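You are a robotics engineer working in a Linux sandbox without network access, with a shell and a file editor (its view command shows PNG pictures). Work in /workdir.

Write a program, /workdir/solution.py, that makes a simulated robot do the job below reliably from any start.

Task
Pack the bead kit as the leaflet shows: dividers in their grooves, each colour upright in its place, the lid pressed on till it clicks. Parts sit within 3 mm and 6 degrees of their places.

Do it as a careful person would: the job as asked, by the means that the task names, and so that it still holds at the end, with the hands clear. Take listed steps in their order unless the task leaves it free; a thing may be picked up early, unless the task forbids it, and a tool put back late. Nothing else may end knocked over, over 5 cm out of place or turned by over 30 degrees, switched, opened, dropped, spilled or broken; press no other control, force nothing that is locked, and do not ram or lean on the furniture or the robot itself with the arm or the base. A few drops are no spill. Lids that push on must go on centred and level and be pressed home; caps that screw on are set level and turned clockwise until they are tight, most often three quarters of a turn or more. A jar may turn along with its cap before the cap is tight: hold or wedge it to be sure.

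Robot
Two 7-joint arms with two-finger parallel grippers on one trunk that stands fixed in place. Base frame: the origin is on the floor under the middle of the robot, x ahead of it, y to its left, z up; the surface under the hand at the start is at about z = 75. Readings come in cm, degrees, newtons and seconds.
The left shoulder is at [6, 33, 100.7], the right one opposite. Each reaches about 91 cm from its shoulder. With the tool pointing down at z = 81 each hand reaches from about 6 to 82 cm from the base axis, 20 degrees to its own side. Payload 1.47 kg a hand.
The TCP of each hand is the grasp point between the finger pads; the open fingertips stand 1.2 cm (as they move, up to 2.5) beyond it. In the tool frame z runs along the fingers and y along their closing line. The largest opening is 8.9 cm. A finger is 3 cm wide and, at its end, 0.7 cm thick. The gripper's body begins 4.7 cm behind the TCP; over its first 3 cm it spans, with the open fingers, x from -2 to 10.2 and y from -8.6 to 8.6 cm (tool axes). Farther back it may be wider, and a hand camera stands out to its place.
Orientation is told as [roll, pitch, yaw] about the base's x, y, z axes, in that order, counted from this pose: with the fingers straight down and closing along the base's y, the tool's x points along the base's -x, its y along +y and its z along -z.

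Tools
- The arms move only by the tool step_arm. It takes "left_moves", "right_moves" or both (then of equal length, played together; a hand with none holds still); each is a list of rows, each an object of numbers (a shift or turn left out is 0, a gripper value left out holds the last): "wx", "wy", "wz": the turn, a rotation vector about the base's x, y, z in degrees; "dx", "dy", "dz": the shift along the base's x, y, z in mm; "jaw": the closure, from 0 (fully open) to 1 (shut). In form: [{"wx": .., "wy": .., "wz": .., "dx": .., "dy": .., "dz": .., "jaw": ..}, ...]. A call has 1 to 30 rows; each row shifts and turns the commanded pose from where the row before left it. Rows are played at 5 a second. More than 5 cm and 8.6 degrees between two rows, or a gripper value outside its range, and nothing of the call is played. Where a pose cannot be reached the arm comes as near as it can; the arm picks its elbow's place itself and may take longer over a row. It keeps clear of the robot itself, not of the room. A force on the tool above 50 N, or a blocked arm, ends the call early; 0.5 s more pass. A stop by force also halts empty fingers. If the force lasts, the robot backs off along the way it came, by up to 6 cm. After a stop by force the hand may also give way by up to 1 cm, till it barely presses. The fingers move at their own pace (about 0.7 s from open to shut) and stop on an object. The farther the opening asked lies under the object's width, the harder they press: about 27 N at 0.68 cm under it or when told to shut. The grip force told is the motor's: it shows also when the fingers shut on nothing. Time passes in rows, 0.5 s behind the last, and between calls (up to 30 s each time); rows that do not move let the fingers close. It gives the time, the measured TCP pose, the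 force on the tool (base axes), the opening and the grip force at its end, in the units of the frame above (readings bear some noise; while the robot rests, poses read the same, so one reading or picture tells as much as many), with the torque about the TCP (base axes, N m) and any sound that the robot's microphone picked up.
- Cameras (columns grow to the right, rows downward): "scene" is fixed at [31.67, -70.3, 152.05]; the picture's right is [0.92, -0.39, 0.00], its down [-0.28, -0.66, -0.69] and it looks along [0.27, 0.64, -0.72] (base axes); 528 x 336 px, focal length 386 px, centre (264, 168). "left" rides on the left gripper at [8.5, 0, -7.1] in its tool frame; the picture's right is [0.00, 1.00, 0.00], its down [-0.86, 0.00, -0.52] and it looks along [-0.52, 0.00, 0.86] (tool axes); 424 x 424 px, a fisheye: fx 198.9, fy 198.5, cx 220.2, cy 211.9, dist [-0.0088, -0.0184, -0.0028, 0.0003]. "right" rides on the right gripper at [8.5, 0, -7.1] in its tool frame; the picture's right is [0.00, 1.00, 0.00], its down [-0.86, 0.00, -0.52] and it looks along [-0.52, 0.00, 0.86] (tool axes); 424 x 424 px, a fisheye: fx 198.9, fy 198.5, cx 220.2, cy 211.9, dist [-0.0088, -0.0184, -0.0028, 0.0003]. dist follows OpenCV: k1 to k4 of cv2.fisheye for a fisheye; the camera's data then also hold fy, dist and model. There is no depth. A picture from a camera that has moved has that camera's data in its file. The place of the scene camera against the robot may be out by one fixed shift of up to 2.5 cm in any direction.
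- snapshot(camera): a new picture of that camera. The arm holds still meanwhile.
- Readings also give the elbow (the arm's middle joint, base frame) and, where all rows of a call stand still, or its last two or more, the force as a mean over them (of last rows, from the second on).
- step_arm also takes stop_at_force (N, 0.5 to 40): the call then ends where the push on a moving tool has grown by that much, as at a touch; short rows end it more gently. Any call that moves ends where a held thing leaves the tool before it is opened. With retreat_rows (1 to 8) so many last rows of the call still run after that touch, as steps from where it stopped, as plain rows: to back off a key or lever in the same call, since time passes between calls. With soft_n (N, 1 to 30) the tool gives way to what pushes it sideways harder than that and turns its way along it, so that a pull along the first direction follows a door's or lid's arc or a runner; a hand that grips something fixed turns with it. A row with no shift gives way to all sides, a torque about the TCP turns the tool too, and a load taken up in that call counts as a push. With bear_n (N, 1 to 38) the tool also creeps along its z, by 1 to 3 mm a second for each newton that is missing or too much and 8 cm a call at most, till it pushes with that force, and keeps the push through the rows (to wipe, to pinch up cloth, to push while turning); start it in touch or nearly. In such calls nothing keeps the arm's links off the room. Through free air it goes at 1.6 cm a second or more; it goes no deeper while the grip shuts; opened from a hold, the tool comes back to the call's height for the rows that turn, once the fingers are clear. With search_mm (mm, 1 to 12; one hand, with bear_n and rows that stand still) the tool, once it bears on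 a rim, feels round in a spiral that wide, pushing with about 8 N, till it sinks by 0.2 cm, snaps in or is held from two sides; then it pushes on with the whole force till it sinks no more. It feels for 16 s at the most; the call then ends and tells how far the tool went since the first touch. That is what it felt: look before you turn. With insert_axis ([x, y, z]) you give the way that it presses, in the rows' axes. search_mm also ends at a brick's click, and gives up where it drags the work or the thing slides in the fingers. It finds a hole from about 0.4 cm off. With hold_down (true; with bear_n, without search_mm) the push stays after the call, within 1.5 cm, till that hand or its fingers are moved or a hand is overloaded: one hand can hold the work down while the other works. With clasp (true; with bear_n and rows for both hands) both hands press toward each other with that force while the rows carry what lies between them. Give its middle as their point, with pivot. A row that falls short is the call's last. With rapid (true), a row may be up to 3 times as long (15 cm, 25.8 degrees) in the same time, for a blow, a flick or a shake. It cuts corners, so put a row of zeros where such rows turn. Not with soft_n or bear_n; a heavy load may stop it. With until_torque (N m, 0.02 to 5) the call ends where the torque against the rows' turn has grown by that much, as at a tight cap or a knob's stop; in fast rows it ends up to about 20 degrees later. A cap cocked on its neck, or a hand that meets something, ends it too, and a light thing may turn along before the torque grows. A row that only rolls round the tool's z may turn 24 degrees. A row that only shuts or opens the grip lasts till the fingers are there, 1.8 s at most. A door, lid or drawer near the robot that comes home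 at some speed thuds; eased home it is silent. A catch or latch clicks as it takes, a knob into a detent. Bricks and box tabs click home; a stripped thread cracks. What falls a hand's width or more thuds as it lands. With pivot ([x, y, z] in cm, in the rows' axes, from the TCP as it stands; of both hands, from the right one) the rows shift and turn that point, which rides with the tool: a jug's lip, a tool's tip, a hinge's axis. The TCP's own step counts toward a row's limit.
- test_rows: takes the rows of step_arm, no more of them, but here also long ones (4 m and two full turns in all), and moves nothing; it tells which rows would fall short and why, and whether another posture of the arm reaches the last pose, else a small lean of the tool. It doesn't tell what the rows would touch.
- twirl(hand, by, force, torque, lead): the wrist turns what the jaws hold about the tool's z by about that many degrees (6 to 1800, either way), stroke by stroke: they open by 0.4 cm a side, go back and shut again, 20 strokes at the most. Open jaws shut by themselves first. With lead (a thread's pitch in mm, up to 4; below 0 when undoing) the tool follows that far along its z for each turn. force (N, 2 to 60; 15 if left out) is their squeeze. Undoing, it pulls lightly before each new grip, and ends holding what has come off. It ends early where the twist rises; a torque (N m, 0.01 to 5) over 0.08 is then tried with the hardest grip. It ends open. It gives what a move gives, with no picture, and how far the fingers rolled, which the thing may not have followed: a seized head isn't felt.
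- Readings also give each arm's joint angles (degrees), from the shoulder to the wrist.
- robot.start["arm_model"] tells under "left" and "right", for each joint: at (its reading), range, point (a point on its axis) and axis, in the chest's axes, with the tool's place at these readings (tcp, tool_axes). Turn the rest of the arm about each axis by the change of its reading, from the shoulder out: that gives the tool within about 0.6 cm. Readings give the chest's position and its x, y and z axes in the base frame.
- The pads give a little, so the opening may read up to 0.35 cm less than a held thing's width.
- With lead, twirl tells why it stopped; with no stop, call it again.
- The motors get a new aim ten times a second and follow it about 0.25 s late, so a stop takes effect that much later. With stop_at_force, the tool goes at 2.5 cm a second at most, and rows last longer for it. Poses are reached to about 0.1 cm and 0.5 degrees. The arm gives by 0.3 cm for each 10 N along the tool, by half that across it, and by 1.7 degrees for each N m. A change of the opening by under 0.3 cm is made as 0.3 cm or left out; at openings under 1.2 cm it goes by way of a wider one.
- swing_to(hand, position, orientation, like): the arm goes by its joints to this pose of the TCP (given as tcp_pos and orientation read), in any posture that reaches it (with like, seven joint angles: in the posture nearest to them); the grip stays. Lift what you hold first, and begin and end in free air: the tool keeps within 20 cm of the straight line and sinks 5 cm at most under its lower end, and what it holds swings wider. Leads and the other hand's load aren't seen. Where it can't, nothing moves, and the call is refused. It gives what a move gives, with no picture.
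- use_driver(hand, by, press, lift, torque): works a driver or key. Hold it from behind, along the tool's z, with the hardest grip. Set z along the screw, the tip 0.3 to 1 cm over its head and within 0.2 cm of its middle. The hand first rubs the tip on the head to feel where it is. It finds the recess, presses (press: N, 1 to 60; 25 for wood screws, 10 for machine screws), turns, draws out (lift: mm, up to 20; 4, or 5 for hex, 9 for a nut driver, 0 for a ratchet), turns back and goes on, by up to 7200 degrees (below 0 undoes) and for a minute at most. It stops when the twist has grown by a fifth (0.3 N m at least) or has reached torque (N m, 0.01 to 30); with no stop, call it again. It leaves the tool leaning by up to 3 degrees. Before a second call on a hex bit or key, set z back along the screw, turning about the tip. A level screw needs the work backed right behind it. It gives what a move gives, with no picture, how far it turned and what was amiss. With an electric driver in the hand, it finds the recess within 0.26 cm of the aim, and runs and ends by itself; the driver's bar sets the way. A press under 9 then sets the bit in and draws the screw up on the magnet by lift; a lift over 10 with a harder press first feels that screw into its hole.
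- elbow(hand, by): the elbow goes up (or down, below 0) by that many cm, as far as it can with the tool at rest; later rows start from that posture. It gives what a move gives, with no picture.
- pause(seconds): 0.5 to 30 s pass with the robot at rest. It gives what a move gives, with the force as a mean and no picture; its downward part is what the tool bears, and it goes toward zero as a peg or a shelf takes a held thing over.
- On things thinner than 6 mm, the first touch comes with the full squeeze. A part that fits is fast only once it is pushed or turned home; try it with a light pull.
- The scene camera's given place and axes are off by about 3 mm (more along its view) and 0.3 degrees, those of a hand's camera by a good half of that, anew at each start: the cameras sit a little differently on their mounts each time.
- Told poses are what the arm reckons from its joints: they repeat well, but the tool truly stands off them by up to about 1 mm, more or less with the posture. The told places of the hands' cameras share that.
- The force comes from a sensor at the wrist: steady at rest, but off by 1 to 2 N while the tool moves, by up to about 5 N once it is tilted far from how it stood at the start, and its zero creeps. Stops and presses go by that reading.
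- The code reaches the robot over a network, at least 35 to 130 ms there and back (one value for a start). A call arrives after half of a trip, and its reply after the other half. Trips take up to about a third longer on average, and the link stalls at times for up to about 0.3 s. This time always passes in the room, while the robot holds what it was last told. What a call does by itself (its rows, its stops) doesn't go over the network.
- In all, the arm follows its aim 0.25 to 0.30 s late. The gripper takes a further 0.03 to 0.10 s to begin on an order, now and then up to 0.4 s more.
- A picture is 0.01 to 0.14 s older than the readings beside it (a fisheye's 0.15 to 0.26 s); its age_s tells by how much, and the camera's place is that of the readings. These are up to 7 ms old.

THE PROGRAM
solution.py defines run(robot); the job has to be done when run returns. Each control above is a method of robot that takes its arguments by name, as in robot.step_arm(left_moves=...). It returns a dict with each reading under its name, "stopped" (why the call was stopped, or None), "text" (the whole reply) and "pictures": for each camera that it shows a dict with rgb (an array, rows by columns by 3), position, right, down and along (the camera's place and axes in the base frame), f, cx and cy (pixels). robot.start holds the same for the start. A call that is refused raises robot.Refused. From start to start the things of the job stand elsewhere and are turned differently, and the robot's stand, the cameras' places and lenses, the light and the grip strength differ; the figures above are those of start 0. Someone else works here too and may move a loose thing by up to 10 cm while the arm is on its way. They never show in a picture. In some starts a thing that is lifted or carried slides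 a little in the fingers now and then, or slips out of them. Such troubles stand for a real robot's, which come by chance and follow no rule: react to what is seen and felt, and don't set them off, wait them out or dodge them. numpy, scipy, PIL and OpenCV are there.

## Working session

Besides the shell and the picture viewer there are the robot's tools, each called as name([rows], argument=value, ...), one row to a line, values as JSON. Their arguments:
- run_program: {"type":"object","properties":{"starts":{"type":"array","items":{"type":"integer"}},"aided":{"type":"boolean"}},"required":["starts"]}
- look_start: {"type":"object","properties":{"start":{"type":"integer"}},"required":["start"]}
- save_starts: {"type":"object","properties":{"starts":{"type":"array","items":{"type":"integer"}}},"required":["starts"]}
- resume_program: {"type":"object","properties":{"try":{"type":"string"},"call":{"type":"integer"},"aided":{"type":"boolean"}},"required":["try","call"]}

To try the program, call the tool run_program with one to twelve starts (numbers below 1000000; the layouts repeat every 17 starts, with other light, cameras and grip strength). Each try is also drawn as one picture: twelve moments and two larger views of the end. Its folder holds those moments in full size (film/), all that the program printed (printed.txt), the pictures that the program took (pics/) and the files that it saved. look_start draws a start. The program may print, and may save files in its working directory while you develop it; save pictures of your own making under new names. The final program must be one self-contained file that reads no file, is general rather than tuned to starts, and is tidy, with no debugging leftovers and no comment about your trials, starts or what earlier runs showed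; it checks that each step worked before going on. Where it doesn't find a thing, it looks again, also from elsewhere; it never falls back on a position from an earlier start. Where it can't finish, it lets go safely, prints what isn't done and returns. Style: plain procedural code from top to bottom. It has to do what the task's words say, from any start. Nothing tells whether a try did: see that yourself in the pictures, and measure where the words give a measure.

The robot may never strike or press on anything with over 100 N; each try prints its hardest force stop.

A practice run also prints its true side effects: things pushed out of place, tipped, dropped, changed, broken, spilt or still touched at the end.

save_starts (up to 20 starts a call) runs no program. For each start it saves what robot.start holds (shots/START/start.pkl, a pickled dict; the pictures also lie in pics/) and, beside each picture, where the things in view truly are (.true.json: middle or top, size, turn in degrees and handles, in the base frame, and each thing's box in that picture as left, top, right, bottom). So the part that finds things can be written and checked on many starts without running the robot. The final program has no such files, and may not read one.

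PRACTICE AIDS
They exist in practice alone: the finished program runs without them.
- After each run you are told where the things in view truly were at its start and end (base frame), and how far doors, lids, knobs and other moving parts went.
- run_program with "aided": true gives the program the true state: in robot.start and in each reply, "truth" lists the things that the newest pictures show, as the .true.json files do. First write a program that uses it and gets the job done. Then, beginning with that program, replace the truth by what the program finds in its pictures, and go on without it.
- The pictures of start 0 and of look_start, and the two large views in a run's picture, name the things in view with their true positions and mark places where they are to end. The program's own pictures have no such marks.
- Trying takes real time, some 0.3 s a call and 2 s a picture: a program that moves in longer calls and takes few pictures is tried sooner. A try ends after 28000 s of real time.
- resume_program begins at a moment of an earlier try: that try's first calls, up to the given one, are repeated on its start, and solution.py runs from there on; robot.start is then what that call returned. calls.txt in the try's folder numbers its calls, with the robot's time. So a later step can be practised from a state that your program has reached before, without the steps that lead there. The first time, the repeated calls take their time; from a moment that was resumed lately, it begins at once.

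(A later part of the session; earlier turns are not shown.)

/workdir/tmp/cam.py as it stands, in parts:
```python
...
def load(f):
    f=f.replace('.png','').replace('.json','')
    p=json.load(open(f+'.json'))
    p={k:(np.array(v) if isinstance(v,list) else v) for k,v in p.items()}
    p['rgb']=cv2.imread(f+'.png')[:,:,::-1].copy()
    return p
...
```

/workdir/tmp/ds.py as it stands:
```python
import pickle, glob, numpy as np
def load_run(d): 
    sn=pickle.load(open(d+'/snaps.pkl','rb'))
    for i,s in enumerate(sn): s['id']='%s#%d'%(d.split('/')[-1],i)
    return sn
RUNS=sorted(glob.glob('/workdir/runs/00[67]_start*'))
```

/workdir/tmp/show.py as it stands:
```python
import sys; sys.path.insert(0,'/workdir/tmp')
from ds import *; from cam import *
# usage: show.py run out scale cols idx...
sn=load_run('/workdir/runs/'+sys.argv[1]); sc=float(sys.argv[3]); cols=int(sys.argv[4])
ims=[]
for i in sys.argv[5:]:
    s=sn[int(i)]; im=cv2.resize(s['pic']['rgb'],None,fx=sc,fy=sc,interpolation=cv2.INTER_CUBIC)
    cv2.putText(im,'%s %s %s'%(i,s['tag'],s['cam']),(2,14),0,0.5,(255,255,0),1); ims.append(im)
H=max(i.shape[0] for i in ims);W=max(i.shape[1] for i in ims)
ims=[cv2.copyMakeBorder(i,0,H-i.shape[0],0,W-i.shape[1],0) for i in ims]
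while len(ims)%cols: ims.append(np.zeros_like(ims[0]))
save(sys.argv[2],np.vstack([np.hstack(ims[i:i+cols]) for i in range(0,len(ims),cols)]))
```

```bash
cd /workdir; cat src/3_motion.py; cat src/devtail.py; cat tmp/build.sh tmp/exp.sh
```

```text
# ---------------------------------------------------------------- moving and looking

def call(control, **arguments):
    try:
        state['reading'] = getattr(state['robot'], control)(**arguments)
    except state['robot'].Refused as refusal:
        raise Setback('the robot refused: %s' % refusal)
    return state['reading']['stopped']


def opening_of(hand):
    return state['reading'][hand + '_opening']


def pose_of(hand):
    """The measured [x, y, z, roll, pitch, yaw], with the yaw counted as the wrist is wound."""
    reading = state['reading']
    pose = np.r_[reading[hand + '_tcp_pos'], reading[hand + '_orientation']]
    wound = azimuth(hand, pose) + SIDE[hand] * (180 + reading[hand + '_joint angles'][6])
    pose[5] = wound + wrap(pose[5] - wound)
    return pose


def azimuth(hand, place):
    return bearing(place[:2] - SHOULDER[hand])


def wrist_yaw(hand, place, yaw, period=360):
    """The same yaw, give or take whole periods, within the wrist's range at this place."""
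    beyond = (SIDE[hand] * (yaw - azimuth(hand, place)) + 20) % period - 20
    return azimuth(hand, place) + SIDE[hand] * beyond


def stretch(hand, place, yaw=0, pitch=0):
    """The level distance from the shoulder to the wrist."""
    wrist = place[:2] + WRIST * np.sin(np.radians(pitch)) * heading(yaw)[:2]
    return np.linalg.norm(wrist - SHOULDER[hand])


def strain(hand, place, yaw=0, pitch=0, margin=0):
    """How far a place lies beyond the hand's reach, or within the other arm's room."""
    beyond = max(stretch(hand, place, yaw, pitch) - REACH, -SIDE[hand] * place[1] - CROSSING)
    return max(beyond + margin, 0)


def nearer_hand(place):
    return min(SIDE, key=lambda hand: stretch(hand, place))


def hand_for(*places):
    """The hand at work if it reaches all these places, else the one that reaches them best."""
    return min(SIDE, key=lambda hand: (max(strain(hand, place) for place in places),
                                       hand != state['busy']))


def tool_pose(tips, yaw, pitch=0):
    """The pose that puts the middle of the fingertips at a place."""
    return np.r_[tips - TIP * tool_axes([0, pitch, yaw])[2], 0, pitch, yaw]


def play(hand, goal, step, opening=None, rest=1, **options):
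    """Sends the rows from the hand's aim to the goal. Returns why the call stopped, or None."""
    start = state['aim'][hand]
    way = goal - start
    count = int(np.ceil(max(np.linalg.norm(way[:3]) / step, np.linalg.norm(way[3:]) / 8, 1)))
    if count + rest > 30:
        return (play(hand, start + way / 2, step, opening, 0, **options)
                or play(hand, goal, step, None, rest, **options))
    turns = Rotation.from_euler('xyz', np.linspace(start, goal, count + 1)[:, 3:], degrees=True)
    rows = [dict(zip(('dx', 'dy', 'dz', 'wx', 'wy', 'wz'), map(float, (*way[:3] * 10 / count, *turn))))
            for turn in (turns[1:] * turns[:-1].inv()).as_rotvec(degrees=True)]
    if opening is not None:
        rows[0]['jaw'] = float(np.clip(1 - opening / FULL_OPENING, 0, 1))
    stopped = call('step_arm', **{hand + '_moves': rows + [{'dx': 0}] * rest}, **options)
    state['aim'][hand] = pose_of(hand) if stopped else np.array(goal)
    if stopped and 'left the tool' in stopped:
        raise Setback('it slipped out of the fingers')
    return stopped


def move(hand, goal, step=3.0, opening=None, rest=1):
    """Goes to a pose through free air and checks that the hand got there."""
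    for _ in range(3):
        if play(hand, goal, step, opening, rest):
            raise Setback('the arm met something')
        state['aim'][hand] = goal = np.array(goal)
        miss = pose_of(hand) - goal
        if np.linalg.norm(miss[:3]) < 0.35 and np.linalg.norm(miss[3:]) < 1.2:
            return
        state['aim'][hand] = goal + miss
        if abs(state['reading'][hand + '_joint angles'][0]) > 170:
            straighten(hand)
    raise Setback('the pose is out of reach')


def raised(pose, by):
    return pose + [0, 0, by, 0, 0, 0]


def rise(hand, z, step=1.5):
    aim = state['aim'][hand]
    if aim[2] < z - 0.05:
        move(hand, raised(aim, z - aim[2]), step, rest=0)


def straighten(hand):
    """Swings a twisted arm back to elbow up, where it is clear of the wall and reaches best."""
    if abs(state['reading'][hand + '_joint angles'][2]) < 35:
        return
    pose = state['aim'][hand].copy()
    pose[1:3] = SIDE[hand] * max(SIDE[hand] * pose[1], 8), max(pose[2], TRAVEL + 6)
    play(hand, pose, 2.0, rest=0)
    way = SIDE[hand] * azimuth(hand, pose)
    wrist = np.clip(SIDE[hand] * pose[5] - way - 180, -170, 170)
    call('swing_to', hand=hand, position=pose[:3].tolist(), orientation=wrap(pose[3:]).tolist(),
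         like=[-float(way), 15, 0, 110, 0, 55, float(wrist)])
    call('pause', seconds=0.5)
    state['aim'][hand] = pose_of(hand)


def travel(hand, goal, opening=None, step=3.0):
    """Goes up, across and down to a pose, once the other hand is out of the way."""
    if state['busy'] not in (None, hand):
        park(state['busy'])
    state['busy'] = hand
    rise(hand, TRAVEL - 1)
    straighten(hand)
    above = raised(goal, max(TRAVEL - 1 - goal[2], 0))
    move(hand, above, step, opening, 1 if above[2] > goal[2] else 2)
    if above[2] > goal[2]:
        move(hand, goal, 1.5, rest=2)


def park(hand):
    rise(hand, TRAVEL + 2)
    straighten(hand)
    aim, place = state['aim'][hand], np.array([58, SIDE[hand] * 35, 94])
    if abs(aim[1]) > abs(place[1]):
        move(hand, np.r_[(aim[:3] + place) / 2, aim[3:]], rest=0)
    move(hand, np.r_[place, 0, 0, SIDE[hand] * 60], rest=0)
    state['busy'] = None


def line_up(hand, goal):
    """Comes down to a pose in short stages that take out what the arm is off sideways."""
    for height in (0.8, 0.4, 0.0):
        error = pose_of(hand) - state['aim'][hand]
        state['aim'][hand] += error * [1, 1, 0, 1, 1, 1]
        if play(hand, raised(goal, height), 1.0, stop_at_force=4):
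            return


def lower(hand, z, force=3, step=0.3):
    """Goes straight down to a height, or to a touch. Tells whether it touched."""
    aim = state['aim'][hand]
    return play(hand, raised(aim, z - aim[2]), step, stop_at_force=force) is not None


def wiggle(hand, goal, size):
    """Bears down lightly while sweeping about a pose, along and across the fingers."""
    swing = size * np.array([0.5, 1, 0.5, 0, -0.5, -1, -0.5, 0])[:, None]
    path = goal[:3] + np.r_[swing * heading(goal[5]), swing * heading(goal[5] + 90), np.zeros((4, 3))]
    steps = np.diff(np.r_[[state['aim'][hand][:3]], path], axis=0) * 10
    rows = [{'dx': float(dx), 'dy': float(dy)} for dx, dy, _ in steps]
    stopped = call('step_arm', **{hand + '_moves': rows}, bear_n=3)
    state['aim'][hand][:3] = [*goal[:2], pose_of(hand)[2]]
    if stopped:
        state['aim'][hand] = pose_of(hand)
        raise Setback('it is stuck')


def feel_in(hand, goal, clear, allowed, beyond=0.3):
    """Lowers a held part to a pose, wiggling it where it is held up. Tells whether it went in.

    The part is clear of everything at that far above the pose, and in when it stops within the
    allowed height of it.
    """
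    line_up(hand, raised(goal, clear))
    for size in (0, 0.12, 0.2, 0.2, 0.3):
        if size:
            wiggle(hand, goal, size)
        lower(hand, goal[2] - beyond, 2 if size else 3)
        if pose_of(hand)[2] <= goal[2] + allowed:
            return True
        state['aim'][hand][2] = pose_of(hand)[2]
    return False


def set_opening(hand, opening):
    jaw = float(np.clip(1 - opening / FULL_OPENING, 0, 1))
    call('step_arm', **{hand + '_moves': [{'jaw': jaw}, {'dx': 0}]})
    return opening_of(hand)


def grip(hand, centre, least, most):
    """Shuts the fingers on a thing and notes where its centre is in the tool's frame."""
    if not least < set_opening(hand, 0) < most:
        raise Setback('the fingers missed it')
    pose = pose_of(hand)
    state['held'] = tool_axes(pose[3:]) @ (centre - pose[:3]) * [1, 0, 1]
    state['width'], state['source'] = opening_of(hand), pose


def carrying_pose(hand, centre, yaw, pitch):
    """The pose that brings the held thing's centre to a place."""
    if opening_of(hand) < state['width'] / 2:
        raise Setback('it is no longer in the fingers')
    return np.r_[centre - state['held'] @ tool_axes([0, pitch, yaw]), 0, pitch, yaw]


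def release(hand, opening):
    state['held'] = None
    set_opening(hand, opening)


def let_go(hand):
    """After a setback: puts back whatever the hand still holds, and lifts the hand clear."""
    with suppress(Setback):
        if state['held'] is not None and opening_of(hand) > state['width'] / 2:
            travel(hand, raised(state['source'], 3))
            feel_in(hand, state['source'], 1.5, 0.4, 1.5)
    state['held'] = None
    with suppress(Setback):
        if state['reading'][hand + '_grip_force'] > 5:
            set_opening(hand, opening_of(hand) + 0.8)
        aim = state['aim'][hand]
        play(hand, raised(aim, max(TRAVEL - aim[2], 0)), 1.5)


def look(hand):
    raw = state['robot'].snapshot(camera=hand)['pictures'][hand]
    tool = pose_of(hand)
    axes = tool_axes(tool[3:])
    mount = state['mount'].setdefault(hand, axes @ (raw['position'] - tool[:3]))
    tool[:3] = raw['position'] - mount @ axes
    cast = state['cast'].setdefault(hand, colour_cast(raw))
    return prepare(raw, tool, opening_of(hand), state['offset'][hand], cast)


def view_pose(hand, x, y, z, turn=35):
    """A pose for looking down from a place of the kit frame, drawn into the arm's easy reach."""
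    place = from_kit([x, y, z])
    way = azimuth(hand, place)
    place[:2] = SHOULDER[hand] + np.clip(stretch(hand, place), 38, 63) * heading(way)[:2]
    return np.r_[place, 0, 0, way + SIDE[hand] * turn]


# ================================================================ development only
import pickle, traceback, warnings, time
np.set_printoptions(suppress=True, linewidth=220, precision=2)
_STOP = False
_SN = []; _LOG = open('log.txt', 'w'); _T = {'truth': [], 'known': [], 'elbow': -99, 'tag': ''}
def _log(*a): print(*a, file=_LOG, flush=True)
def _fmt(v):
        return '{%s}' % ' '.join('%s=%s' % (k, _fmt(x)) for k, x in v.items()) if 'rgb' not in v else 'pic%s' % v.get('n', '')
    if isinstance(v, np.ndarray): return str(np.round(v, 2)) if v.size < 8 else 'arr'
    if isinstance(v, (list, tuple)): return '(%s)' % ', '.join(_fmt(x) for x in v)
    if isinstance(v, float): return '%.2f' % v
    return getattr(v, '__name__', str(v))
class _Proxy:
    def __init__(self, robot): self.r = robot; self.start = robot.start; self.Refused = robot.Refused
    def snapshot(self, camera):
        r = self.r.snapshot(camera=camera); rd = state['reading']
        r['pictures'][camera]['n'] = len(_SN)
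        _SN.append(dict(pic=r['pictures'][camera], cam=camera, tag=_T['tag'], truth=r.get('truth', []), pos=rd.get(camera + '_tcp_pos'), ori=rd.get(camera + '_orientation'),
                        op=rd.get(camera + '_opening'), off=state['offset'].get(camera), mount=state['mount'].get(camera), box=np.array(state.get('box', [0] * 4)), lid=state.get('lid')))
        _log('  snap', len(_SN) - 1, camera)
        for t in r.get('truth', []):
            if 'centre' not in t or not any(k in t['name'] for k in ('pack', 'reel', 'divider', 'lid')): continue
            if all(k['name'] != t['name'] or np.linalg.norm(np.subtract(k['centre'], t['centre'])) > 0.15 or abs(k['tilt'] - t['tilt']) > 2 for k in _T['known']):
                _T['known'].append(t); _log('     TRUTH', t['name'], t['centre'], t['yaw'], t['tilt'])
        return r
    def __getattr__(self, name):
        def f(**kw):
            r = getattr(self.r, name)(**kw)
            h = kw['hand'] if 'hand' in kw else 'left' if 'left_moves' in kw else 'right' if 'right_moves' in kw else state['busy'] or 'left'
            if 'left_elbow' in r: _T['elbow'] = max(_T['elbow'], r['left_elbow'][1] - state.get('box', [0, 0])[1])
            extra = [l for l in r['text'].split('\n') if not l.startswith(('left', 'right', 'chest', 'time', 'stopped', 'stops so'))]
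            st = r['stopped'] or ''
            _log('   %.0f' % r['time_s'], h[0], r[h + '_tcp_pos'], r[h + '_orientation'], 'F', r[h + '_wrist_force'], 'op', r[h + '_opening'], 'ey', r[h + '_elbow'][1], 'j3', r[h + '_joint angles'][2], 'j7', r[h + '_joint angles'][6], name if name != 'step_arm' else '',
                 'TOUCH' if 'as much as was asked' in st else st[:120], extra or '')
            return r
        return f
def _wrap(name, tag=False, extra=None):
    g = globals()[name]
    def f(*a, **k):
        if tag: _T['tag'] = name; _log('>>', name, _fmt(a))
        try: r = g(*a, **k)
        except Setback as e: _log('!! SETBACK in', name, e); raise
        if not tag: _log('  =', name, _fmt(a[:3]) if extra != 'noargs' else '', '->', _fmt(r), extra() if callable(extra) else '')
        return r
    f.__name__ = name; globals()[name] = f
for _n in _TAGS if '_TAGS' in globals() else ('calibrate', 'survey', 'put_divider', 'press_divider', 'put_round', 'pick_round', 'grasp_round', 'set_aside', 'stand_in_cell', 'centre_in_cell', 'put_lid', 'press_lid', 'let_go', 'feel_in', 'wiggle'): _wrap(_n, True)
for _n in ('camera_offset', 'fit_top', 'plan_divider', 'free_spot', 'nudge'): _wrap(_n)
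_wrap('fit_outline', extra='noargs'); _wrap('plan_grasp', extra='noargs')
for _n in ('find_dividers', 'find_lid'): _wrap(_n, extra=lambda: _fmt([c for c, p in state['contrasts']]))
_fr = fit_round
def fit_round(pics, kind, place, spacing=0.2):
    r = _fr(pics, kind, place, spacing)
    if len(pics) < 3: _log('  = fit_round', len(pics), _fmt(r), _fmt(np.array([f[0] for f in state['fits']])))
    return r
_wrap('note_rounds', extra=lambda: '\n      ' + '\n      '.join(_fmt(t) for t in state['loose']))
if _STOP:
    def put_divider(*a): raise SystemExit
_INJECT = ''
_RNG = np.random.default_rng(); _DONE = set()
def _drop(hand, goal, step, pick):
    """carry toward goal and lose the load on the way; pick(points) -> allowed mask"""
    start = state['aim'][hand]; n = int(np.ceil(max(np.linalg.norm((goal - start)[:3]) / step, np.linalg.norm((goal - start)[3:]) / 8, 1)))
    f = np.linspace(0, 1, 200); P = start + f[:, None] * (goal - start); t = _RNG.choice(f[pick(P[:, :3])])
    k = max(int(np.ceil(t * n)), 1); end = start + (goal - start) * t * (k + 1) / k
    R = Rotation.from_euler('xyz', np.linspace(start, end, k + 2)[:, 3:], degrees=True)
    rows = [dict(zip(('dx', 'dy', 'dz', 'wx', 'wy', 'wz'), map(float, (*(end - start)[:3] * 10 / (k + 1), *w)))) for w in (R[1:] * R[:-1].inv()).as_rotvec(degrees=True)]
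    rows[k]['jaw'] = float(1 - (state['width'] + 1.5) / FULL_OPENING)
    call('step_arm', **{hand + '_moves': rows}); state['aim'][hand] = end
    _log('## DROP at', to_kit((start + t * (goal - start))[:3])); rise(hand, end[2] + 2); set_opening(hand, 0)
    raise Setback('injected drop')
if 'round' in _INJECT:
    _sic = stand_in_cell
    def stand_in_cell(hand, index):
        if ('r', index) not in _DONE:
            _DONE.add(('r', index)); hover = carrying_pose(hand, cell_of(index), state['box'][3], 0)
            _drop(hand, raised(hover, TRAVEL - 0.5 - hover[2]), 2.5, lambda P: outside(P, state['box'], BOX_HALF) < 1.0)
        _sic(hand, index)
_run = run
def run(robot):
    _T['known'] += [t for t in robot.start.get('truth', []) if 'centre' in t and 'tilt' in t]
    for t in _T['known']: _log('     TRUTH', t['name'], t['centre'], t['yaw'], t['tilt'])
    try: _run(_Proxy(robot))
    except SystemExit: pass
    except BaseException: _log(traceback.format_exc()); raise
    finally:
        print('elbow %.1f time %.0f pics %d' % (_T['elbow'], state['reading']['time_s'], len(_SN)))
        pickle.dump(_SN, open('snaps.pkl', 'wb'))
#!/bin/bash
# build.sh [final | inject WHAT]
cd /workdir
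cat src/[1-9]_*.py > solution.py
[ "$1" = final ] || sed "s/^_INJECT = ''/_INJECT = '$2'/" src/devtail.py >> solution.py
python -m py_compile solution.py && wc -l solution.py
#!/bin/bash
# exp.sh FILE [inject] : dev build whose job is FILE's experiment(robot)
cd /workdir; tmp/build.sh inject $2 >/dev/null
cat >> solution.py <<'X'
def _run(robot):
    state.clear()
    state.update(robot=robot, reading=robot.start, views={}, busy=None, held=None, taken=[], mount={}, cast={}, packed=set(), loose=[], missed=[], stale=False, lid=None)
    state['aim'] = {hand: pose_of(hand) for hand in SIDE}; state['offset'] = {hand: np.zeros(3) for hand in SIDE}
    experiment(robot)
X
cat $1 >> solution.py; python -m py_compile solution.py
```

```bash
cd /workdir; cat src/4_job.py
```

```text
# ---------------------------------------------------------------- getting to know the scene

def locate_box(pics):
    """Takes the box's rough pose from where pink lies on dark. Tells whether it was found."""
    area = grid(np.arange(25, 95, 0.5), np.arange(-50, 50, 0.5), RIM - 1)
    maps = [np.maximum(box_pink(pic), 0.6 * ramp(pic['value'], 1.5, 1.9)) for pic in pics]
    [(contrast, pose)] = find_rectangles(pics, maps, area, BOX_HALF, 3, np.arange(-90, 90, 2.5))
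    if contrast > 0.65:
        state['box'] = pose + [0, 0, 1, 0]
    return contrast > 0.65


def measure_box(pic, reach=8):
    """Updates the box's pose, which has some play in its holder."""
    pose, quality = fit_box(pic, reach)
    if quality < 0.6:
        raise Setback('the box is not where it was')
    state['box'] = pose


def calibrate(hand):
    for attempt in range(4):
        tips = from_kit([-3, 1.5 * attempt * SIDE[hand], RIM + 4])
        travel(hand, tool_pose(tips, state['box'][3]), opening=0)
        call('pause', seconds=0.5)
        pic = look(hand)
        state['box'] = fit_box(pic, 16)[0]
        offset = camera_offset(pic)
        if offset is not None:
            state['offset'][hand] = offset
            return measure_box(look(hand), 16)
        locate_box([pic])
    raise Setback('the %s camera has no clear view of the box' % hand)


def survey(hand, shift=0):
    """Pictures of the hand's half of the mat from several places."""
    pics = []
    for x, y, turn in ((-4, 4, 35), (4, 20, 35), (-10, 20, 35), (-5, 35, 35), (6, 28, 170)):
        travel(hand, view_pose(hand, x + shift, SIDE[hand] * (y - abs(shift)), 93, turn), opening=0)
        pics.append(look(hand))
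    state['views'][hand], state['taken'] = pics, []


def all_views():
    return [pic for pics in state['views'].values() for pic in pics]


def search(find):
    """What a finder finds in the survey pictures; if nothing, it surveys anew."""
    found = find(all_views()) if state['views'] else None
    for shift in (0, 5, -5):
        if found is not None:
            break
        for hand in sorted(SIDE, key=lambda hand: hand != state['busy']):
            survey(hand, shift)
        found = find(all_views())
    if found is None:
        raise Setback('it is nowhere to be seen')
    return found


def get_ready():
    state['offset'] = {hand: np.zeros(3) for hand in SIDE}
    state.pop('box', None)
    pics = [look(hand) for hand in SIDE]
    for hand in SIDE:
        park(hand)
    for hand, x, y in (('left', 53, 4), ('right', 58, -12), ('left', 48, 20), ('right', 45, -20)):
        travel(hand, np.array([x, y, 100, 0, 0, 0.0]), opening=0)
        pics.append(look(hand))
        if locate_box(pics):
            break
    else:
        raise Setback('the box is nowhere to be seen')
    for hand in SIDE:
        calibrate(hand)
        survey(hand)
    state['racks'] = [(pose, length) for length in (LONG, SHORT)
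                      for pose in find_dividers(all_views(), length)]


# ---------------------------------------------------------------- dividers

def plan_divider(centre, line, groove, groove_line):
    """The hand, yaw, pitch and grip offset with which both rack and groove are in reach."""
    plans = []
    for hand in SIDE:
        yaw = wrist_yaw(hand, centre, line, 180)
        final = yaw + wrap(groove_line - yaw, 180)
        for pitch in (0, 10, -10, 15, -15, 20, -20, 25, -25):
            shift = 2.3 * np.sign(pitch)
            far = max(strain(hand, place + shift * heading(way), way, pitch, 0.5)
                      for place, way in ((centre, yaw), (groove, final)))
            plans.append((20 * far + abs(pitch) + stretch(hand, centre) / 100, hand, yaw, pitch, shift))
    return min(plans)[1:]


def pick_divider(pose, length, groove):
    """Looks at a standing divider from just above and grips it. Returns the hand."""
    hand, yaw, pitch, shift = plan_divider(pose[:3], pose[3] + 90, groove[:3], groove[3] + 90)
    for _ in range(3):
        travel(hand, tool_pose(pose[:3] + shift * heading(yaw) + 2.5 * UP, yaw, pitch), opening=1.8)
        pic, rough = look(hand), pose
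        pose, quality = fit_outline(pic, pic['white'], rectangle((0.1, length / 2)), pose, 10)
        if quality < 0.6:
            raise Setback('the divider is not where it was')
        yaw += wrap(pose[3] + 90 - yaw, 180)
        if np.linalg.norm(pose[:2] - rough[:2]) < 0.5:
            break
    depth = 0.97 - 1.5 * abs(np.sin(np.radians(pitch)))
    goal = tool_pose(pose[:3] + shift * heading(yaw) - depth * UP, yaw, pitch)
    line_up(hand, raised(goal, 1.5))
    lower(hand, goal[2], 4, 0.6)
    grip(hand, pose[:3], 0.1, 0.5)
    return hand


def groove_of(index):
    """The flat pose of a divider's top edge when it is home; the long divider has index 0."""
    along, turn = (CELL * (2.5 - index), 90) if index else (0, 0)
    return np.r_[from_kit([0, along, FLOOR + DIVIDER_HEIGHT]), state['box'][3] + turn]


def insert_divider(hand, index):
    _, _, _, _, pitch, yaw = state['aim'][hand]
    yaw += wrap(groove_of(index)[3] + 90 - yaw, 180)
    hover = carrying_pose(hand, groove_of(index)[:3] + (RIM - FLOOR + 1.7) * UP, yaw, pitch)
    rise(hand, hover[2], 1.0)
    move(hand, hover, 2.0, rest=3)
    pic = look(hand)
    measure_box(pic)
    yaw += wrap(groove_of(index)[3] + 90 - yaw, 180)
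    home = groove_of(index)[:3]
    if index:
        crossing, quality = fit_divider_sides(pic, np.r_[home, state['box'][3]], 7, (0,))
        home += np.clip(crossing[:3] - home, -0.2, 0.2) * 0.7 * (quality > 0.5)
    else:
        home += 0.05 * heading(yaw)
    allowed = 1.5 if index and abs(pitch) < 5 else 0.9
    if not feel_in(hand, carrying_pose(hand, home, yaw, pitch), RIM - FLOOR + 0.4, allowed):
        raise Setback('the divider does not go into its grooves')
    release(hand, 1.5)


def press_divider(index):
    """Presses lightly on both halves of a divider. Tells whether it is there, and down."""
    groove = groove_of(index)
    span = (SHORT if index else LONG) / 2 - 2.4
    ends = [groove[:3] + along * heading(groove[3] + 90) for along in (span, -span)]
    hand = hand_for(*ends)
    for end in ends:
        goal = tool_pose(end - 0.3 * UP, wrist_yaw(hand, groove, groove[3], 180))
        travel(hand, raised(goal, 4.3), opening=0)
        if not feel_in(hand, goal, 2.4, 0.55):
            raise Setback('the divider stands too high')
        if pose_of(hand)[2] < goal[2]:
            return False
    return True


def put_divider(index):
    if state['stale'] and press_divider(index):
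        return
    length = SHORT if index else LONG
    pose = search(lambda pics: next((pose for pose in find_dividers(pics, length) if all(
        np.linalg.norm(pose[:2] - taken[:2]) > 1.5 for taken in state['taken'])), None))
    insert_divider(pick_divider(pose, length, groove_of(index)), index)
    state['taken'].append(pose)
    if not press_divider(index):
        raise Setback('the divider is not in its grooves')


# ---------------------------------------------------------------- packs and reels

def cell_of(index):
    return from_kit([CELL * (0.5 - index // 5), CELL * (2 - index % 5), FLOOR + HEIGHT / 2])


def note_rounds(pics):
    """Notes the packs and reels that are still to be packed, leaving out false finds."""
    wanted = [kind for index, kind in enumerate(LEAFLET) if index not in state['packed']]
    known = [cell_of(index) for index in state['packed']]
    state['lid'], state['loose'] = find_lid(pics), []
    for kind in dict.fromkeys(wanted):
        things = find_rounds(pics, kind)
        for thing in things:
            thing['quality'] -= sum(0.15 for missed in state['missed'] if missed['kind'] == kind
                                    and np.linalg.norm(missed['centre'] - thing['centre']) < 2)
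        for thing in sorted(things, key=lambda thing: -thing['quality']):
            if (kind in wanted and thing['quality'] > 0.45
                    and all(np.linalg.norm(thing['centre'] - place) > 2.4 for place in known)):
                state['loose'].append(thing)
                known.append(thing['centre'])
                wanted.remove(kind)


def choose_round(index, pics=None):
    """The loose thing for a cell; of two reels, the one on the cell's side."""
    if pics is not None:
        note_rounds(pics)
    side = np.sign(to_kit(cell_of(index))[1])
    things = [thing for thing in state['loose'] if thing['kind'] == LEAFLET[index]]
    return max(things, default=None, key=lambda thing: (
        min(thing['quality'], 0.8) + 0.15 * side * np.sign(to_kit(thing['centre'])[1])))


def clearance(places, own, inside=False):
    """How far places in or outside the box are from whatever stands as high, but the thing at own."""
    beyond = outside(places, state['box'], BOX_HALF)
    gaps = [(-beyond - WALL if inside else beyond, RIM)]
    gaps += [(outside(places, pose, (0.7, length / 2)), MAT + 1) for pose, length in state['racks']]
    if state['lid'] is not None:
        gaps += [(outside(places, state['lid'], LID_HALF), MAT + LID_PLATE),
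                 (outside(places, state['lid'], (0.6, 3.3)), MAT + LID_HANDLE)]
    centres = [cell_of(index) for index in state['packed']]
    centres += [thing['centre'] for thing in state['loose']]
    gaps += [(np.linalg.norm((places - centre)[..., :2], axis=-1) - RADIUS, centre[2] + RADIUS)
             for centre in centres if np.linalg.norm(centre - own) > 2]
    return np.min([np.where(places[..., 2] < top + 0.2, gap, 99) for gap, top in gaps], 0)


def free_spot(hand, thing, hands):
    """A clear place on the hand's half of the mat that these hands all reach."""
    spots = grid(np.arange(-16, 8.0), SIDE[hand] * np.arange(16, 29.0), MAT).reshape(-1, 3)
    places = from_kit(spots)
    strains = [max(36 - stretch(hand, place), 0) + sum(strain(one, place, margin=2) for one in hands)
               for place in places]
    score = np.minimum(clearance(places, thing['centre']), 5.5) - strains - 0.03 * abs(spots[:, 1])
    return places[score.argmax()]


def plan_fingers(centre, tips, yaw):
    """Finds room for a finger on each side. Returns the room, the tips' middle and the opening."""
    gaps = np.arange(0.05, 0.75, 0.05)
    rooms, faces = [], []
    for side in (1, -1):
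        fingers = grid(np.linspace(-1.5, 1.5, 5), side * (RADIUS + gaps + FINGER / 2), 0)
        room = clearance(tips + turned(fingers, yaw), centre, in_box(centre)).min(0) - FINGER / 2
        best = np.minimum(room, gaps).argmax()
        rooms.append(min(room[best], gaps[best]))
        faces.append(RADIUS + gaps[best])
    return min(rooms), tips + (faces[0] - faces[1]) / 2 * heading(yaw + 90), sum(faces)


def plan_grasp(hand, thing):
    """The pose in which to grip a pack or reel, the opening, and the room for the fingers."""
    centre, tilt = thing['centre'], thing['tilt']
    if tilt >= 90 and thing.get('laid'):
        yaw = thing['yaw'] + 180 if tilt == 90 else state['box'][3] + 90 * SIDE[hand]
        tips = centre + 0.4 * axis_of(tilt, thing['yaw']) + 0.5 * tool_axes([0, -25, yaw])[2]
        return tool_pose(tips, wrist_yaw(hand, centre, yaw), -25), 4.6, 0.7
    tips = centre - {0: -0.6, 28: 0.0, 180: -0.6}.get(tilt, 0.8) * UP
    sunk = in_box(centre) and tips[2] < FLOOR + DIVIDER_HEIGHT + 0.3
    if sunk:
        tips[2] = FLOOR + DIVIDER_HEIGHT + 0.1
    turns = np.arange(0, 360, {28: 180, 58: 180, 90: 90}.get(tilt, 10))
    first = thing['yaw'] if tilt % 180 else state['box'][3]
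    plans = []
    for turn, shift in product(turns, (0, 0.9, -0.9)):
        yaw, by_ends = wrist_yaw(hand, centre, first + turn), tilt == 90 and turn % 180 != 0
        if sunk and not by_ends and tilt == 90:
            continue
        room, middle, opening = plan_fingers(centre, tips + shift * heading(yaw), yaw)
        camera = to_kit(centre - 10 * heading(yaw))[0]
        wound = SIDE[hand] * (yaw - azimuth(hand, centre))
        for pitch in (0, -10, 10, -20, 20):
            cost = (abs(pitch) / 30 - 2 * room - 10 * min(room, 0.1) + abs(wound - 35) / 300
                    + max(10 - wound, wound - 320, 0) / 30 + max(camera - 14, 0) / 3
                    + strain(hand, centre, yaw, pitch) + 2.5 * by_ends + 2 * abs(shift))
            plans.append((cost, tool_pose(middle, yaw, pitch), opening, room))
    return min(plans, key=lambda plan: plan[0])[1:]


def nudge(hand, centre, goal):
    """Slides a thing to a place with the shut fingertips on its top. Returns that top's height."""
    top = centre + HEIGHT / 2 * UP
    travel(hand, tool_pose(top + 1.5 * UP, state['box'][3]), opening=0)
    if lower(hand, top[2] + TIP - 0.5, 2):
        way = np.r_[(goal - centre)[:2], np.zeros(4)]
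        play(hand, state['aim'][hand], 1, rest=2, bear_n=2.5)
        play(hand, state['aim'][hand] + way, 0.06, rest=3, bear_n=2.5)
    state['aim'][hand][2] = height = pose_of(hand)[2]
    rise(hand, TRAVEL - 1)
    return height - TIP


def grasp_round(hand, thing):
    """Grips a thing. One that leaves no room for the fingers is drawn clear instead."""
    centre = thing['centre']
    goal, opening, room = plan_grasp(hand, thing)
    if room < 0.04:
        places = centre + 1.2 * np.array([heading(way) for way in range(0, 360, 15)])
        nudge(hand, centre, places[clearance(places - UP, centre, in_box(centre)).argmax()])
        return False
    travel(hand, raised(goal, 3.8), opening)
    if not feel_in(hand, goal, 2.6 if thing['tilt'] else 1.3, 0.55, 0):
        raise Setback('the fingers are held up')
    grip(hand, centre, 2.4, 3.7)
    return True


def pick_round(hand, thing):
    """Looks at a thing from the side and from just above, updates its pose, and grips it."""
    for _ in range(5):
        goal = plan_grasp(hand, thing)[0]
        above = goal.copy()
        above[:3] -= 4.2 * tool_axes(goal[3:])[2]
        easy = from_kit([-6, SIDE[hand] * 14, 0])
        aside = min((thing['centre'] + side * 12 * heading(goal[5] + 90) for side in (1, -1)),
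                    key=lambda place: np.linalg.norm((place - easy)[:2]))
        aside = view_pose(hand, *to_kit(aside)[:2], max(TRAVEL, above[2]))
        travel(hand, np.r_[aside[:5], goal[5]], opening=4.6)
        pics = [look(hand)]
        travel(hand, above)
        pics.append(look(hand))
        seen = fit_round(pics, thing['kind'], thing['centre'])
        latest = fit_round(pics[1:], thing['kind'], seen['centre'], 0.4)
        if min(seen['quality'], latest['quality']) < 0.45:
            state['missed'].append(thing)
            raise Setback('it is not where it was')
        thing.update(seen)
        change = plan_grasp(hand, thing)[0] - goal
        if np.linalg.norm(change[:3]) < 1.2 and grasp_round(hand, thing):
            rise(hand, max(TRAVEL - 1, goal[2] + 1.5))
            return
    raise Setback('it gives no hold')


def set_aside(hand, thing, hands):
    """Sets the held thing down on a free place: upright if it can, else ready to be stood up."""
    _, _, _, _, pitch, yaw = state['aim'][hand]
    place, outward = free_spot(hand, thing, hands), state['box'][3] + 90 * SIDE[hand]
    lean = thing['tilt'] * round(heading(thing['yaw']) @ heading(yaw))
    if thing.get('laid') and thing['tilt'] >= 90:
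        place, yaw, pitch, tilt = thing['centre'], outward, 52, thing['tilt'] - 90
    elif thing['tilt'] >= 58:
        yaw, tilt = wrist_yaw(hand, place, yaw + outward + 180 - thing['yaw']), max(thing['tilt'], 90)
    else:
        yaw = outward if lean else azimuth(hand, place) + 35 * SIDE[hand]
        pitch, tilt = np.clip(pitch - lean, -25, 50), 0
    centre = np.r_[place[:2], MAT + RADIUS]
    goal = carrying_pose(hand, centre, yaw, pitch)
    move(hand, raised(goal, max(TRAVEL - 1 - goal[2], 5)), 2.0, rest=0)
    move(hand, raised(goal, 1.8), 1.5, rest=0)
    lower(hand, goal[2] - 1.2)
    thing.update(centre=centre, tilt=tilt, yaw=outward + 180, laid=True)
    release(hand, 4.8)
    back = state['aim'][hand].copy()
    back[:3] += 2 * UP - 2 * tool_axes(back[3:])[2]
    move(hand, back, 1.0, rest=0)


def stand_in_cell(hand, index):
    hover = carrying_pose(hand, cell_of(index), state['box'][3], 0)
    move(hand, raised(hover, TRAVEL - 0.5 - hover[2]), 2.5, rest=3)
    measure_box(look(hand))
    goal = carrying_pose(hand, cell_of(index), state['box'][3], 0)
    move(hand, raised(goal, 2.4), 1.5, rest=0)
    line_up(hand, raised(goal, 1.0))
    lower(hand, goal[2] - 0.3)
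    release(hand, state['width'] + 0.38)
    rise(hand, TRAVEL - 1, 1.0)


def centre_in_cell(index, allowed):
    """Looks into a cell and slides its thing to the middle. Tells whether it stands there."""
    state['packed'].discard(index)
    hand, doubtful = hand_for(cell_of(index)), state['stale']
    for tries in range(6):
        travel(hand, np.r_[cell_of(index)[:2], TRAVEL, 0, 0, state['box'][3]], opening=5.5)
        pic = look(hand)
        measure_box(pic)
        centre, quality = fit_top(pic, LEAFLET[index], cell_of(index))
        miss = np.linalg.norm(centre - cell_of(index))
        if quality < 0.6 or miss > 1.4 or fit_round([pic], LEAFLET[index], centre, 0.4)['tilt']:
            return False
        if miss < allowed + 0.015 * tries and not doubtful:
            state['packed'].add(index)
            return True
        if abs(nudge(hand, centre, cell_of(index)) - FLOOR - HEIGHT) > 0.25:
            return False
        doubtful = False
    raise Setback('it is off the middle of its cell')


def put_round(index):
    thing = None if state['stale'] else choose_round(index)
    if state['stale'] and centre_in_cell(index, 0.12):
        return
    thing = thing or search(lambda pics: choose_round(index, pics))
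    for _ in range(6):
        hand = nearer_hand(thing['centre'])
        able = [one for one in SIDE if strain(one, cell_of(index)) + strain(one, thing['centre']) == 0]
        if thing['tilt'] == 0 and able and hand not in able:
            hand = able[0]
        pick_round(hand, thing)
        square = abs(state['aim'][hand][4]) < 1 and abs(state['held'][0]) < 0.6
        if thing['tilt'] == 0 and hand in able and square:
            break
        set_aside(hand, thing, {hand, nearer_hand(cell_of(index))})
    else:
        raise Setback('it will not stand up')
    stand_in_cell(hand, index)
    state['loose'] = [other for other in state['loose'] if other is not thing]
    if not centre_in_cell(index, 0.12):
        raise Setback('it does not stand in its cell')


def check_round(index):
    """Makes sure that a packed thing has kept its place."""
    if state['stale']:
        put_round(index)
    elif not centre_in_cell(index, 0.17):
        raise Setback('it no longer stands in its cell')


# ---------------------------------------------------------------- lid

def put_lid():
    pose = search(find_lid)
    hand = nearer_hand(state['box'])
    handle = (LID_HANDLE - LID_PLATE) * UP
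    for height in (8, 2):
        yaw = wrist_yaw(hand, pose, pose[3] + 90, 180)
        travel(hand, tool_pose(pose[:3] + handle + height * UP, yaw), opening=4)
        pic = look(hand)
        pose, quality = fit_outline(pic, pic['white'], rectangle(LID_HALF), pose, 10)
        if quality < 0.5:
            raise Setback('the lid is not where it was')
    yaw = wrist_yaw(hand, pose, pose[3] + 90, 180)
    goal = tool_pose(pose[:3] + handle - 1.6 * UP, yaw)
    line_up(hand, raised(goal, 1.8))
    lower(hand, goal[2], 4, 0.6)
    grip(hand, pose[:3], 0.9, 1.5)

    yaw = wrist_yaw(hand, state['box'], state['box'][3] + 90, 180)
    goal = carrying_pose(hand, from_kit([0, 0, RIM + 0.3]), yaw, 0)
    rise(hand, goal[2] + 3, 1.0)
    move(hand, raised(goal, 3), 1.5)
    feel_in(hand, goal, 1.6, 0.6)
    release(hand, 3)
    press_lid(hand)


def press_lid(hand):
    top = RIM + 0.3 + LID_HANDLE - LID_PLATE + TIP
    rise(hand, top + 1.2)
    set_opening(hand, 0)
    if not lower(hand, top - 0.6, 4) or pose_of(hand)[2] > top + 0.35:
        raise Setback('the lid does not sit level on the box')
    for force in (12, 20, 26, 32, 38, 38):
        play(hand, state['aim'][hand], 1.0, rest=8, bear_n=force)
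        if 'snap' in state['reading']['text']:
            rise(hand, TRAVEL + 4)
            return
    raise Setback('the lid does not click')


# ---------------------------------------------------------------- the job

def attempt(what, step, *arguments):
    """Does a step, with fresh looks after each setback. Tells whether it got done."""
    state['stale'] = False
    for _ in range(6):
        try:
            step(*arguments)
            return True
        except Setback as setback:
            print('%s: %s.' % (what, setback))
            state['stale'] = True
            state['views'].clear()
            if state['busy']:
                let_go(state['busy'])
    return False


def run(robot):
    state.clear()
    state.update(robot=robot, reading=robot.start, views={}, busy=None, held=None, taken=[],
                 mount={}, cast={}, packed=set(), loose=[], missed=[])
    state['aim'] = {hand: pose_of(hand) for hand in SIDE}
    steps = [('looking round', get_ready), ('long divider', put_divider, 0)]
    steps += [('short divider %d' % n, put_divider, n) for n in range(1, 5)]
    steps += [('cell %d (%s)' % (n + 1, kind), put_round, n) for n, kind in enumerate(LEAFLET)]
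    steps += [('check of cell %d' % (n + 1), check_round, n) for n in (9, 4, 3, 8, 7, 2, 1, 6, 5, 0)]
    steps += [('lid', put_lid)]
    for done, step in enumerate(steps):
        if not attempt(*step):
            print('Not done:', ', '.join(step[0] for step in steps[done:]))
            break
    else:
        print('The kit is packed and its lid has clicked.')
    if state['busy']:
        attempt('moving clear', park, state['busy'])
```

```bash
cd /workdir/tmp; cat lib.py; python t39.py 2>&1 | tail -5; cat t39.py | head -30; python - <<'X'
import pickle
S=pickle.load(open('../runs/027_start25/snaps.pkl','rb'))
for t in S[40]['truth']:
    if 'divider' in t['name']: print(t)
X
ls ../runs | tail -30; cat e3.py
```

```text
import sys; sys.path.insert(0,'/workdir/tmp')
import warnings; warnings.filterwarnings('ignore')
exec(open('/workdir/src/1_head.py').read()+open('/workdir/src/2_vision.py').read())
from ds import load_run, RUNS
from cam import save
import pickle
def P(s,offset=np.zeros(3)): return prepare(s['pic'],np.r_[s['pos'],s['ori']],s['op'],offset)
def setbox(sn):
    X,Y,_=[t for t in sn[0]['truth'] if 'long' in t['name']][0]['centre']; state['box']=np.array([X-9.5,Y,RIM,0]); return X,Y
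def sheet(ims,cols,f='/workdir/tmp/a.png'):
    ims=[np.dstack([i]*3) if i.ndim==2 else i for i in ims]
    H=max(i.shape[0] for i in ims);W=max(i.shape[1] for i in ims)
    ims=[cv2.copyMakeBorder(np.uint8(i),0,H-i.shape[0],0,W-i.shape[1],0) for i in ims]
    while len(ims)%cols: ims.append(np.zeros_like(ims[0]))
    save(f,np.vstack([np.hstack(ims[i:i+cols]) for i in range(0,len(ims),cols)]))
def label(im,t):
    im=np.ascontiguousarray(im); cv2.putText(im,t,(2,12),0,0.42,(255,255,0),1); return im
def load2(d):
    """dataset with the TCP taken from the camera's place, and per-hand offsets"""
    sn=load_run(d); setbox(sn); mount={}
    for s in sn[:3]:
        if s['cam']!='scene': mount[s['cam']]=tool_axes(s['ori'])@(np.array(s['pic']['position'])-s['pos'])
    for s in sn:
        if s['cam']!='scene': s['pos']=np.array(s['pic']['position'])-mount[s['cam']]@tool_axes(s['ori'])
    off={}
    for h in SIDE:
        o=[camera_offset(P(s)) for s in sn if s['cam']==h and s['tag'] in('long over','short over') and s['op']>.1 and abs(s['ori'][1])<3]
        o=[v for v in o if v is not None]
        off[h]=np.median(o,0) if o else None; off[h+'all']=o
    return sn,off
import glob
def load3(d):
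    """new-style dataset: returns snaps, list of true rounds (start)"""
    sn=load_run(d); state['box']=[s for s in sn if s['tag']=='survey'][-1]['box'].copy()
    cast={}
    for s in sn: s['cast']=cast.setdefault(s['cam'],colour_cast(s['pic']))
    return sn
def Q(s): 
    return prepare(s['pic'],np.r_[s['pos'],s['ori']],s['op'],s['off'],s['cast'])
def true_rounds(sn):
    T={}
    for s in sn:
        for t in s['truth']:
            if 'pack' in t['name'] or 'reel' in t['name']: T[tuple(t['centre'])]=t
    return list(T.values())
SURVEYS=['/workdir/runs/'+x for x in '019_start1 012_start2 010_start3 011_start4 015_start5 019_start6 019_start7 015_start8 012_start11 019_start12 010_start13 010_start14 010_start15 010_start16'.split()]
import re,glob,sys,numpy as np
# slip events: time since grip, way travelled, where it landed
for d in sorted(sum([glob.glob('/workdir/runs/'+a+'_*') for a in sys.argv[1:]],[])):
    try: L=open(d+'/log.txt').read().split('\n')
    except: continue
    R=lambda l:re.match(r'   (\d+) [lr] \[([^\]]*)\] \[[^\]]*\] F \[([^\]]*)\] op (\S+)',l)
    for i,l in enumerate(L):
        if 'left the tool' in l:
            m=R(l); p=np.array(m[2].split(','),float); step=[x for x in L[:i] if x.startswith('>> put_')][-1][3:]
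            prev=[R(x) for x in L[:i] if R(x)]; k=len(prev)-1; w=float(prev[k][4])
            while abs(float(prev[k-1][4])-w)<.15: k-=1
            g=np.array(prev[k][2].split(','),float)
            T=[x.strip()[6:] for x in L[i:i+60] if 'TRUTH' in x][:2]
            print(d[-11:],step,'dt',int(m[1])-int(prev[k][1]),'moved',(p-g).round(1),'from',g[:2].round(1),T)
{'name': 'long divider', 'centre': [59.0, 4.9, 77.6], 'size': [24.4, 0.2, 2.0], 'yaw': -90.0, 'tilt': 0, 'foot_top_z': [76.6, 78.6]}
{'name': 'short divider', 'centre': [59.0, 12.2, 77.6], 'size': [9.7, 0.2, 2.0], 'yaw': 0.0, 'tilt': 0, 'foot_top_z': [76.6, 78.6]}
{'name': 'short divider', 'centre': [59.0, 7.3, 77.6], 'size': [9.7, 0.2, 2.0], 'yaw': 0.0, 'tilt': 0, 'foot_top_z': [76.6, 78.6]}
{'name': 'short divider', 'centre': [59.0, 2.4, 77.6], 'size': [9.7, 0.2, 2.0], 'yaw': 0.0, 'tilt': 0, 'foot_top_z': [76.6, 78.6]}
{'name': 'short divider', 'centre': [61.8, 31.0, 77.0], 'size': [9.7, 0.2, 2.0], 'yaw': 0.0, 'tilt': 90, 'foot_top_z': [76.9, 77.1]}
021_start6
022_start6
023_start17
023_start20
023_start24
023_start26
023_start27
023_start30
023_start31
023_start32
023_start33
024_start43
024_start44
025_start43
025_start44
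025_start45
026_start46
026_start53
026_start57
027_start18
027_start19
027_start21
027_start22
027_start23
027_start25
027_start28
027_start29
028_start25
029_start25
030_start25
def truth(hand):
    look(hand); T=[t for t in _SN[-1]['truth'] if 'short' in t['name'] and (t['tilt']>5 or abs(t['centre'][2]-77.6)>.2)]
    print('   T',[(t['centre'],t['yaw'],t['tilt']) for t in T],'op',opening_of(hand),pose_of(hand).round(2))
    return T[0] if T else None
def pinch(hand,tips,yaw,force):
    goal=tool_pose(tips,wrist_yaw(hand,tips,yaw))
    travel(hand,raised(goal,2.5),opening=3.0); line_up(hand,raised(goal,1.0))
    t=lower(hand,goal[2]-0.5,2); print('touch',t,pose_of(hand)[2]-TIP,state['reading'][hand+'_wrist_force'])
    play(hand,state['aim'][hand],1,rest=4,bear_n=force); print(' bear',pose_of(hand)[2]-TIP,state['reading'][hand+'_wrist_force'])
    print(' op',set_opening(hand,0),state['reading'][hand+'_wrist_force'],pose_of(hand)[2]-TIP)
    state['aim'][hand][2]=pose_of(hand)[2]
    with suppress(Setback): rise(hand,85,1.0)
def lay(hand,tips,yaw):
    goal=tool_pose(tips,wrist_yaw(hand,tips,yaw))
    move(hand,raised(goal,85-goal[2]),2.0); move(hand,raised(goal,1.5),1.5); lower(hand,goal[2]-.5,2); set_opening(hand,2.8); rise(hand,86)
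def experiment(robot):
    state['box']=np.array([59,4.9,RIM,0]); state['busy']='left'; t=truth('left')
    for force,along in ((3,5.35),(6,5.35),(10,5.35),(3,0),(6,0)):
        pinch('left',np.array(t['centre'])-along*heading(t['yaw']),t['yaw'],force); t=truth('left')
        if opening_of('left')>.1: lay('left',np.array([52-along,24,MAT]),0)
        else: set_opening('left',3)
        t=truth('left')
```

```bash
cd /workdir/tmp; python t39.py 007 011 012 015 019 023 024 025 026 027 2>&1 | cut -c1-260; python show.py 027_start25 a.png 1 3 34 35 36 37 38 39
```

```text
Traceback (most recent call last):
  File "/workdir/tmp/t39.py", line 9, in <module>
    m=R(l); p=np.array(m[2].split(','),float); step=[x for x in L[:i] if x.startswith('>> put_')][-1][3:]
                       ~^^^
TypeError: 'NoneType' object is not subscriptable
```

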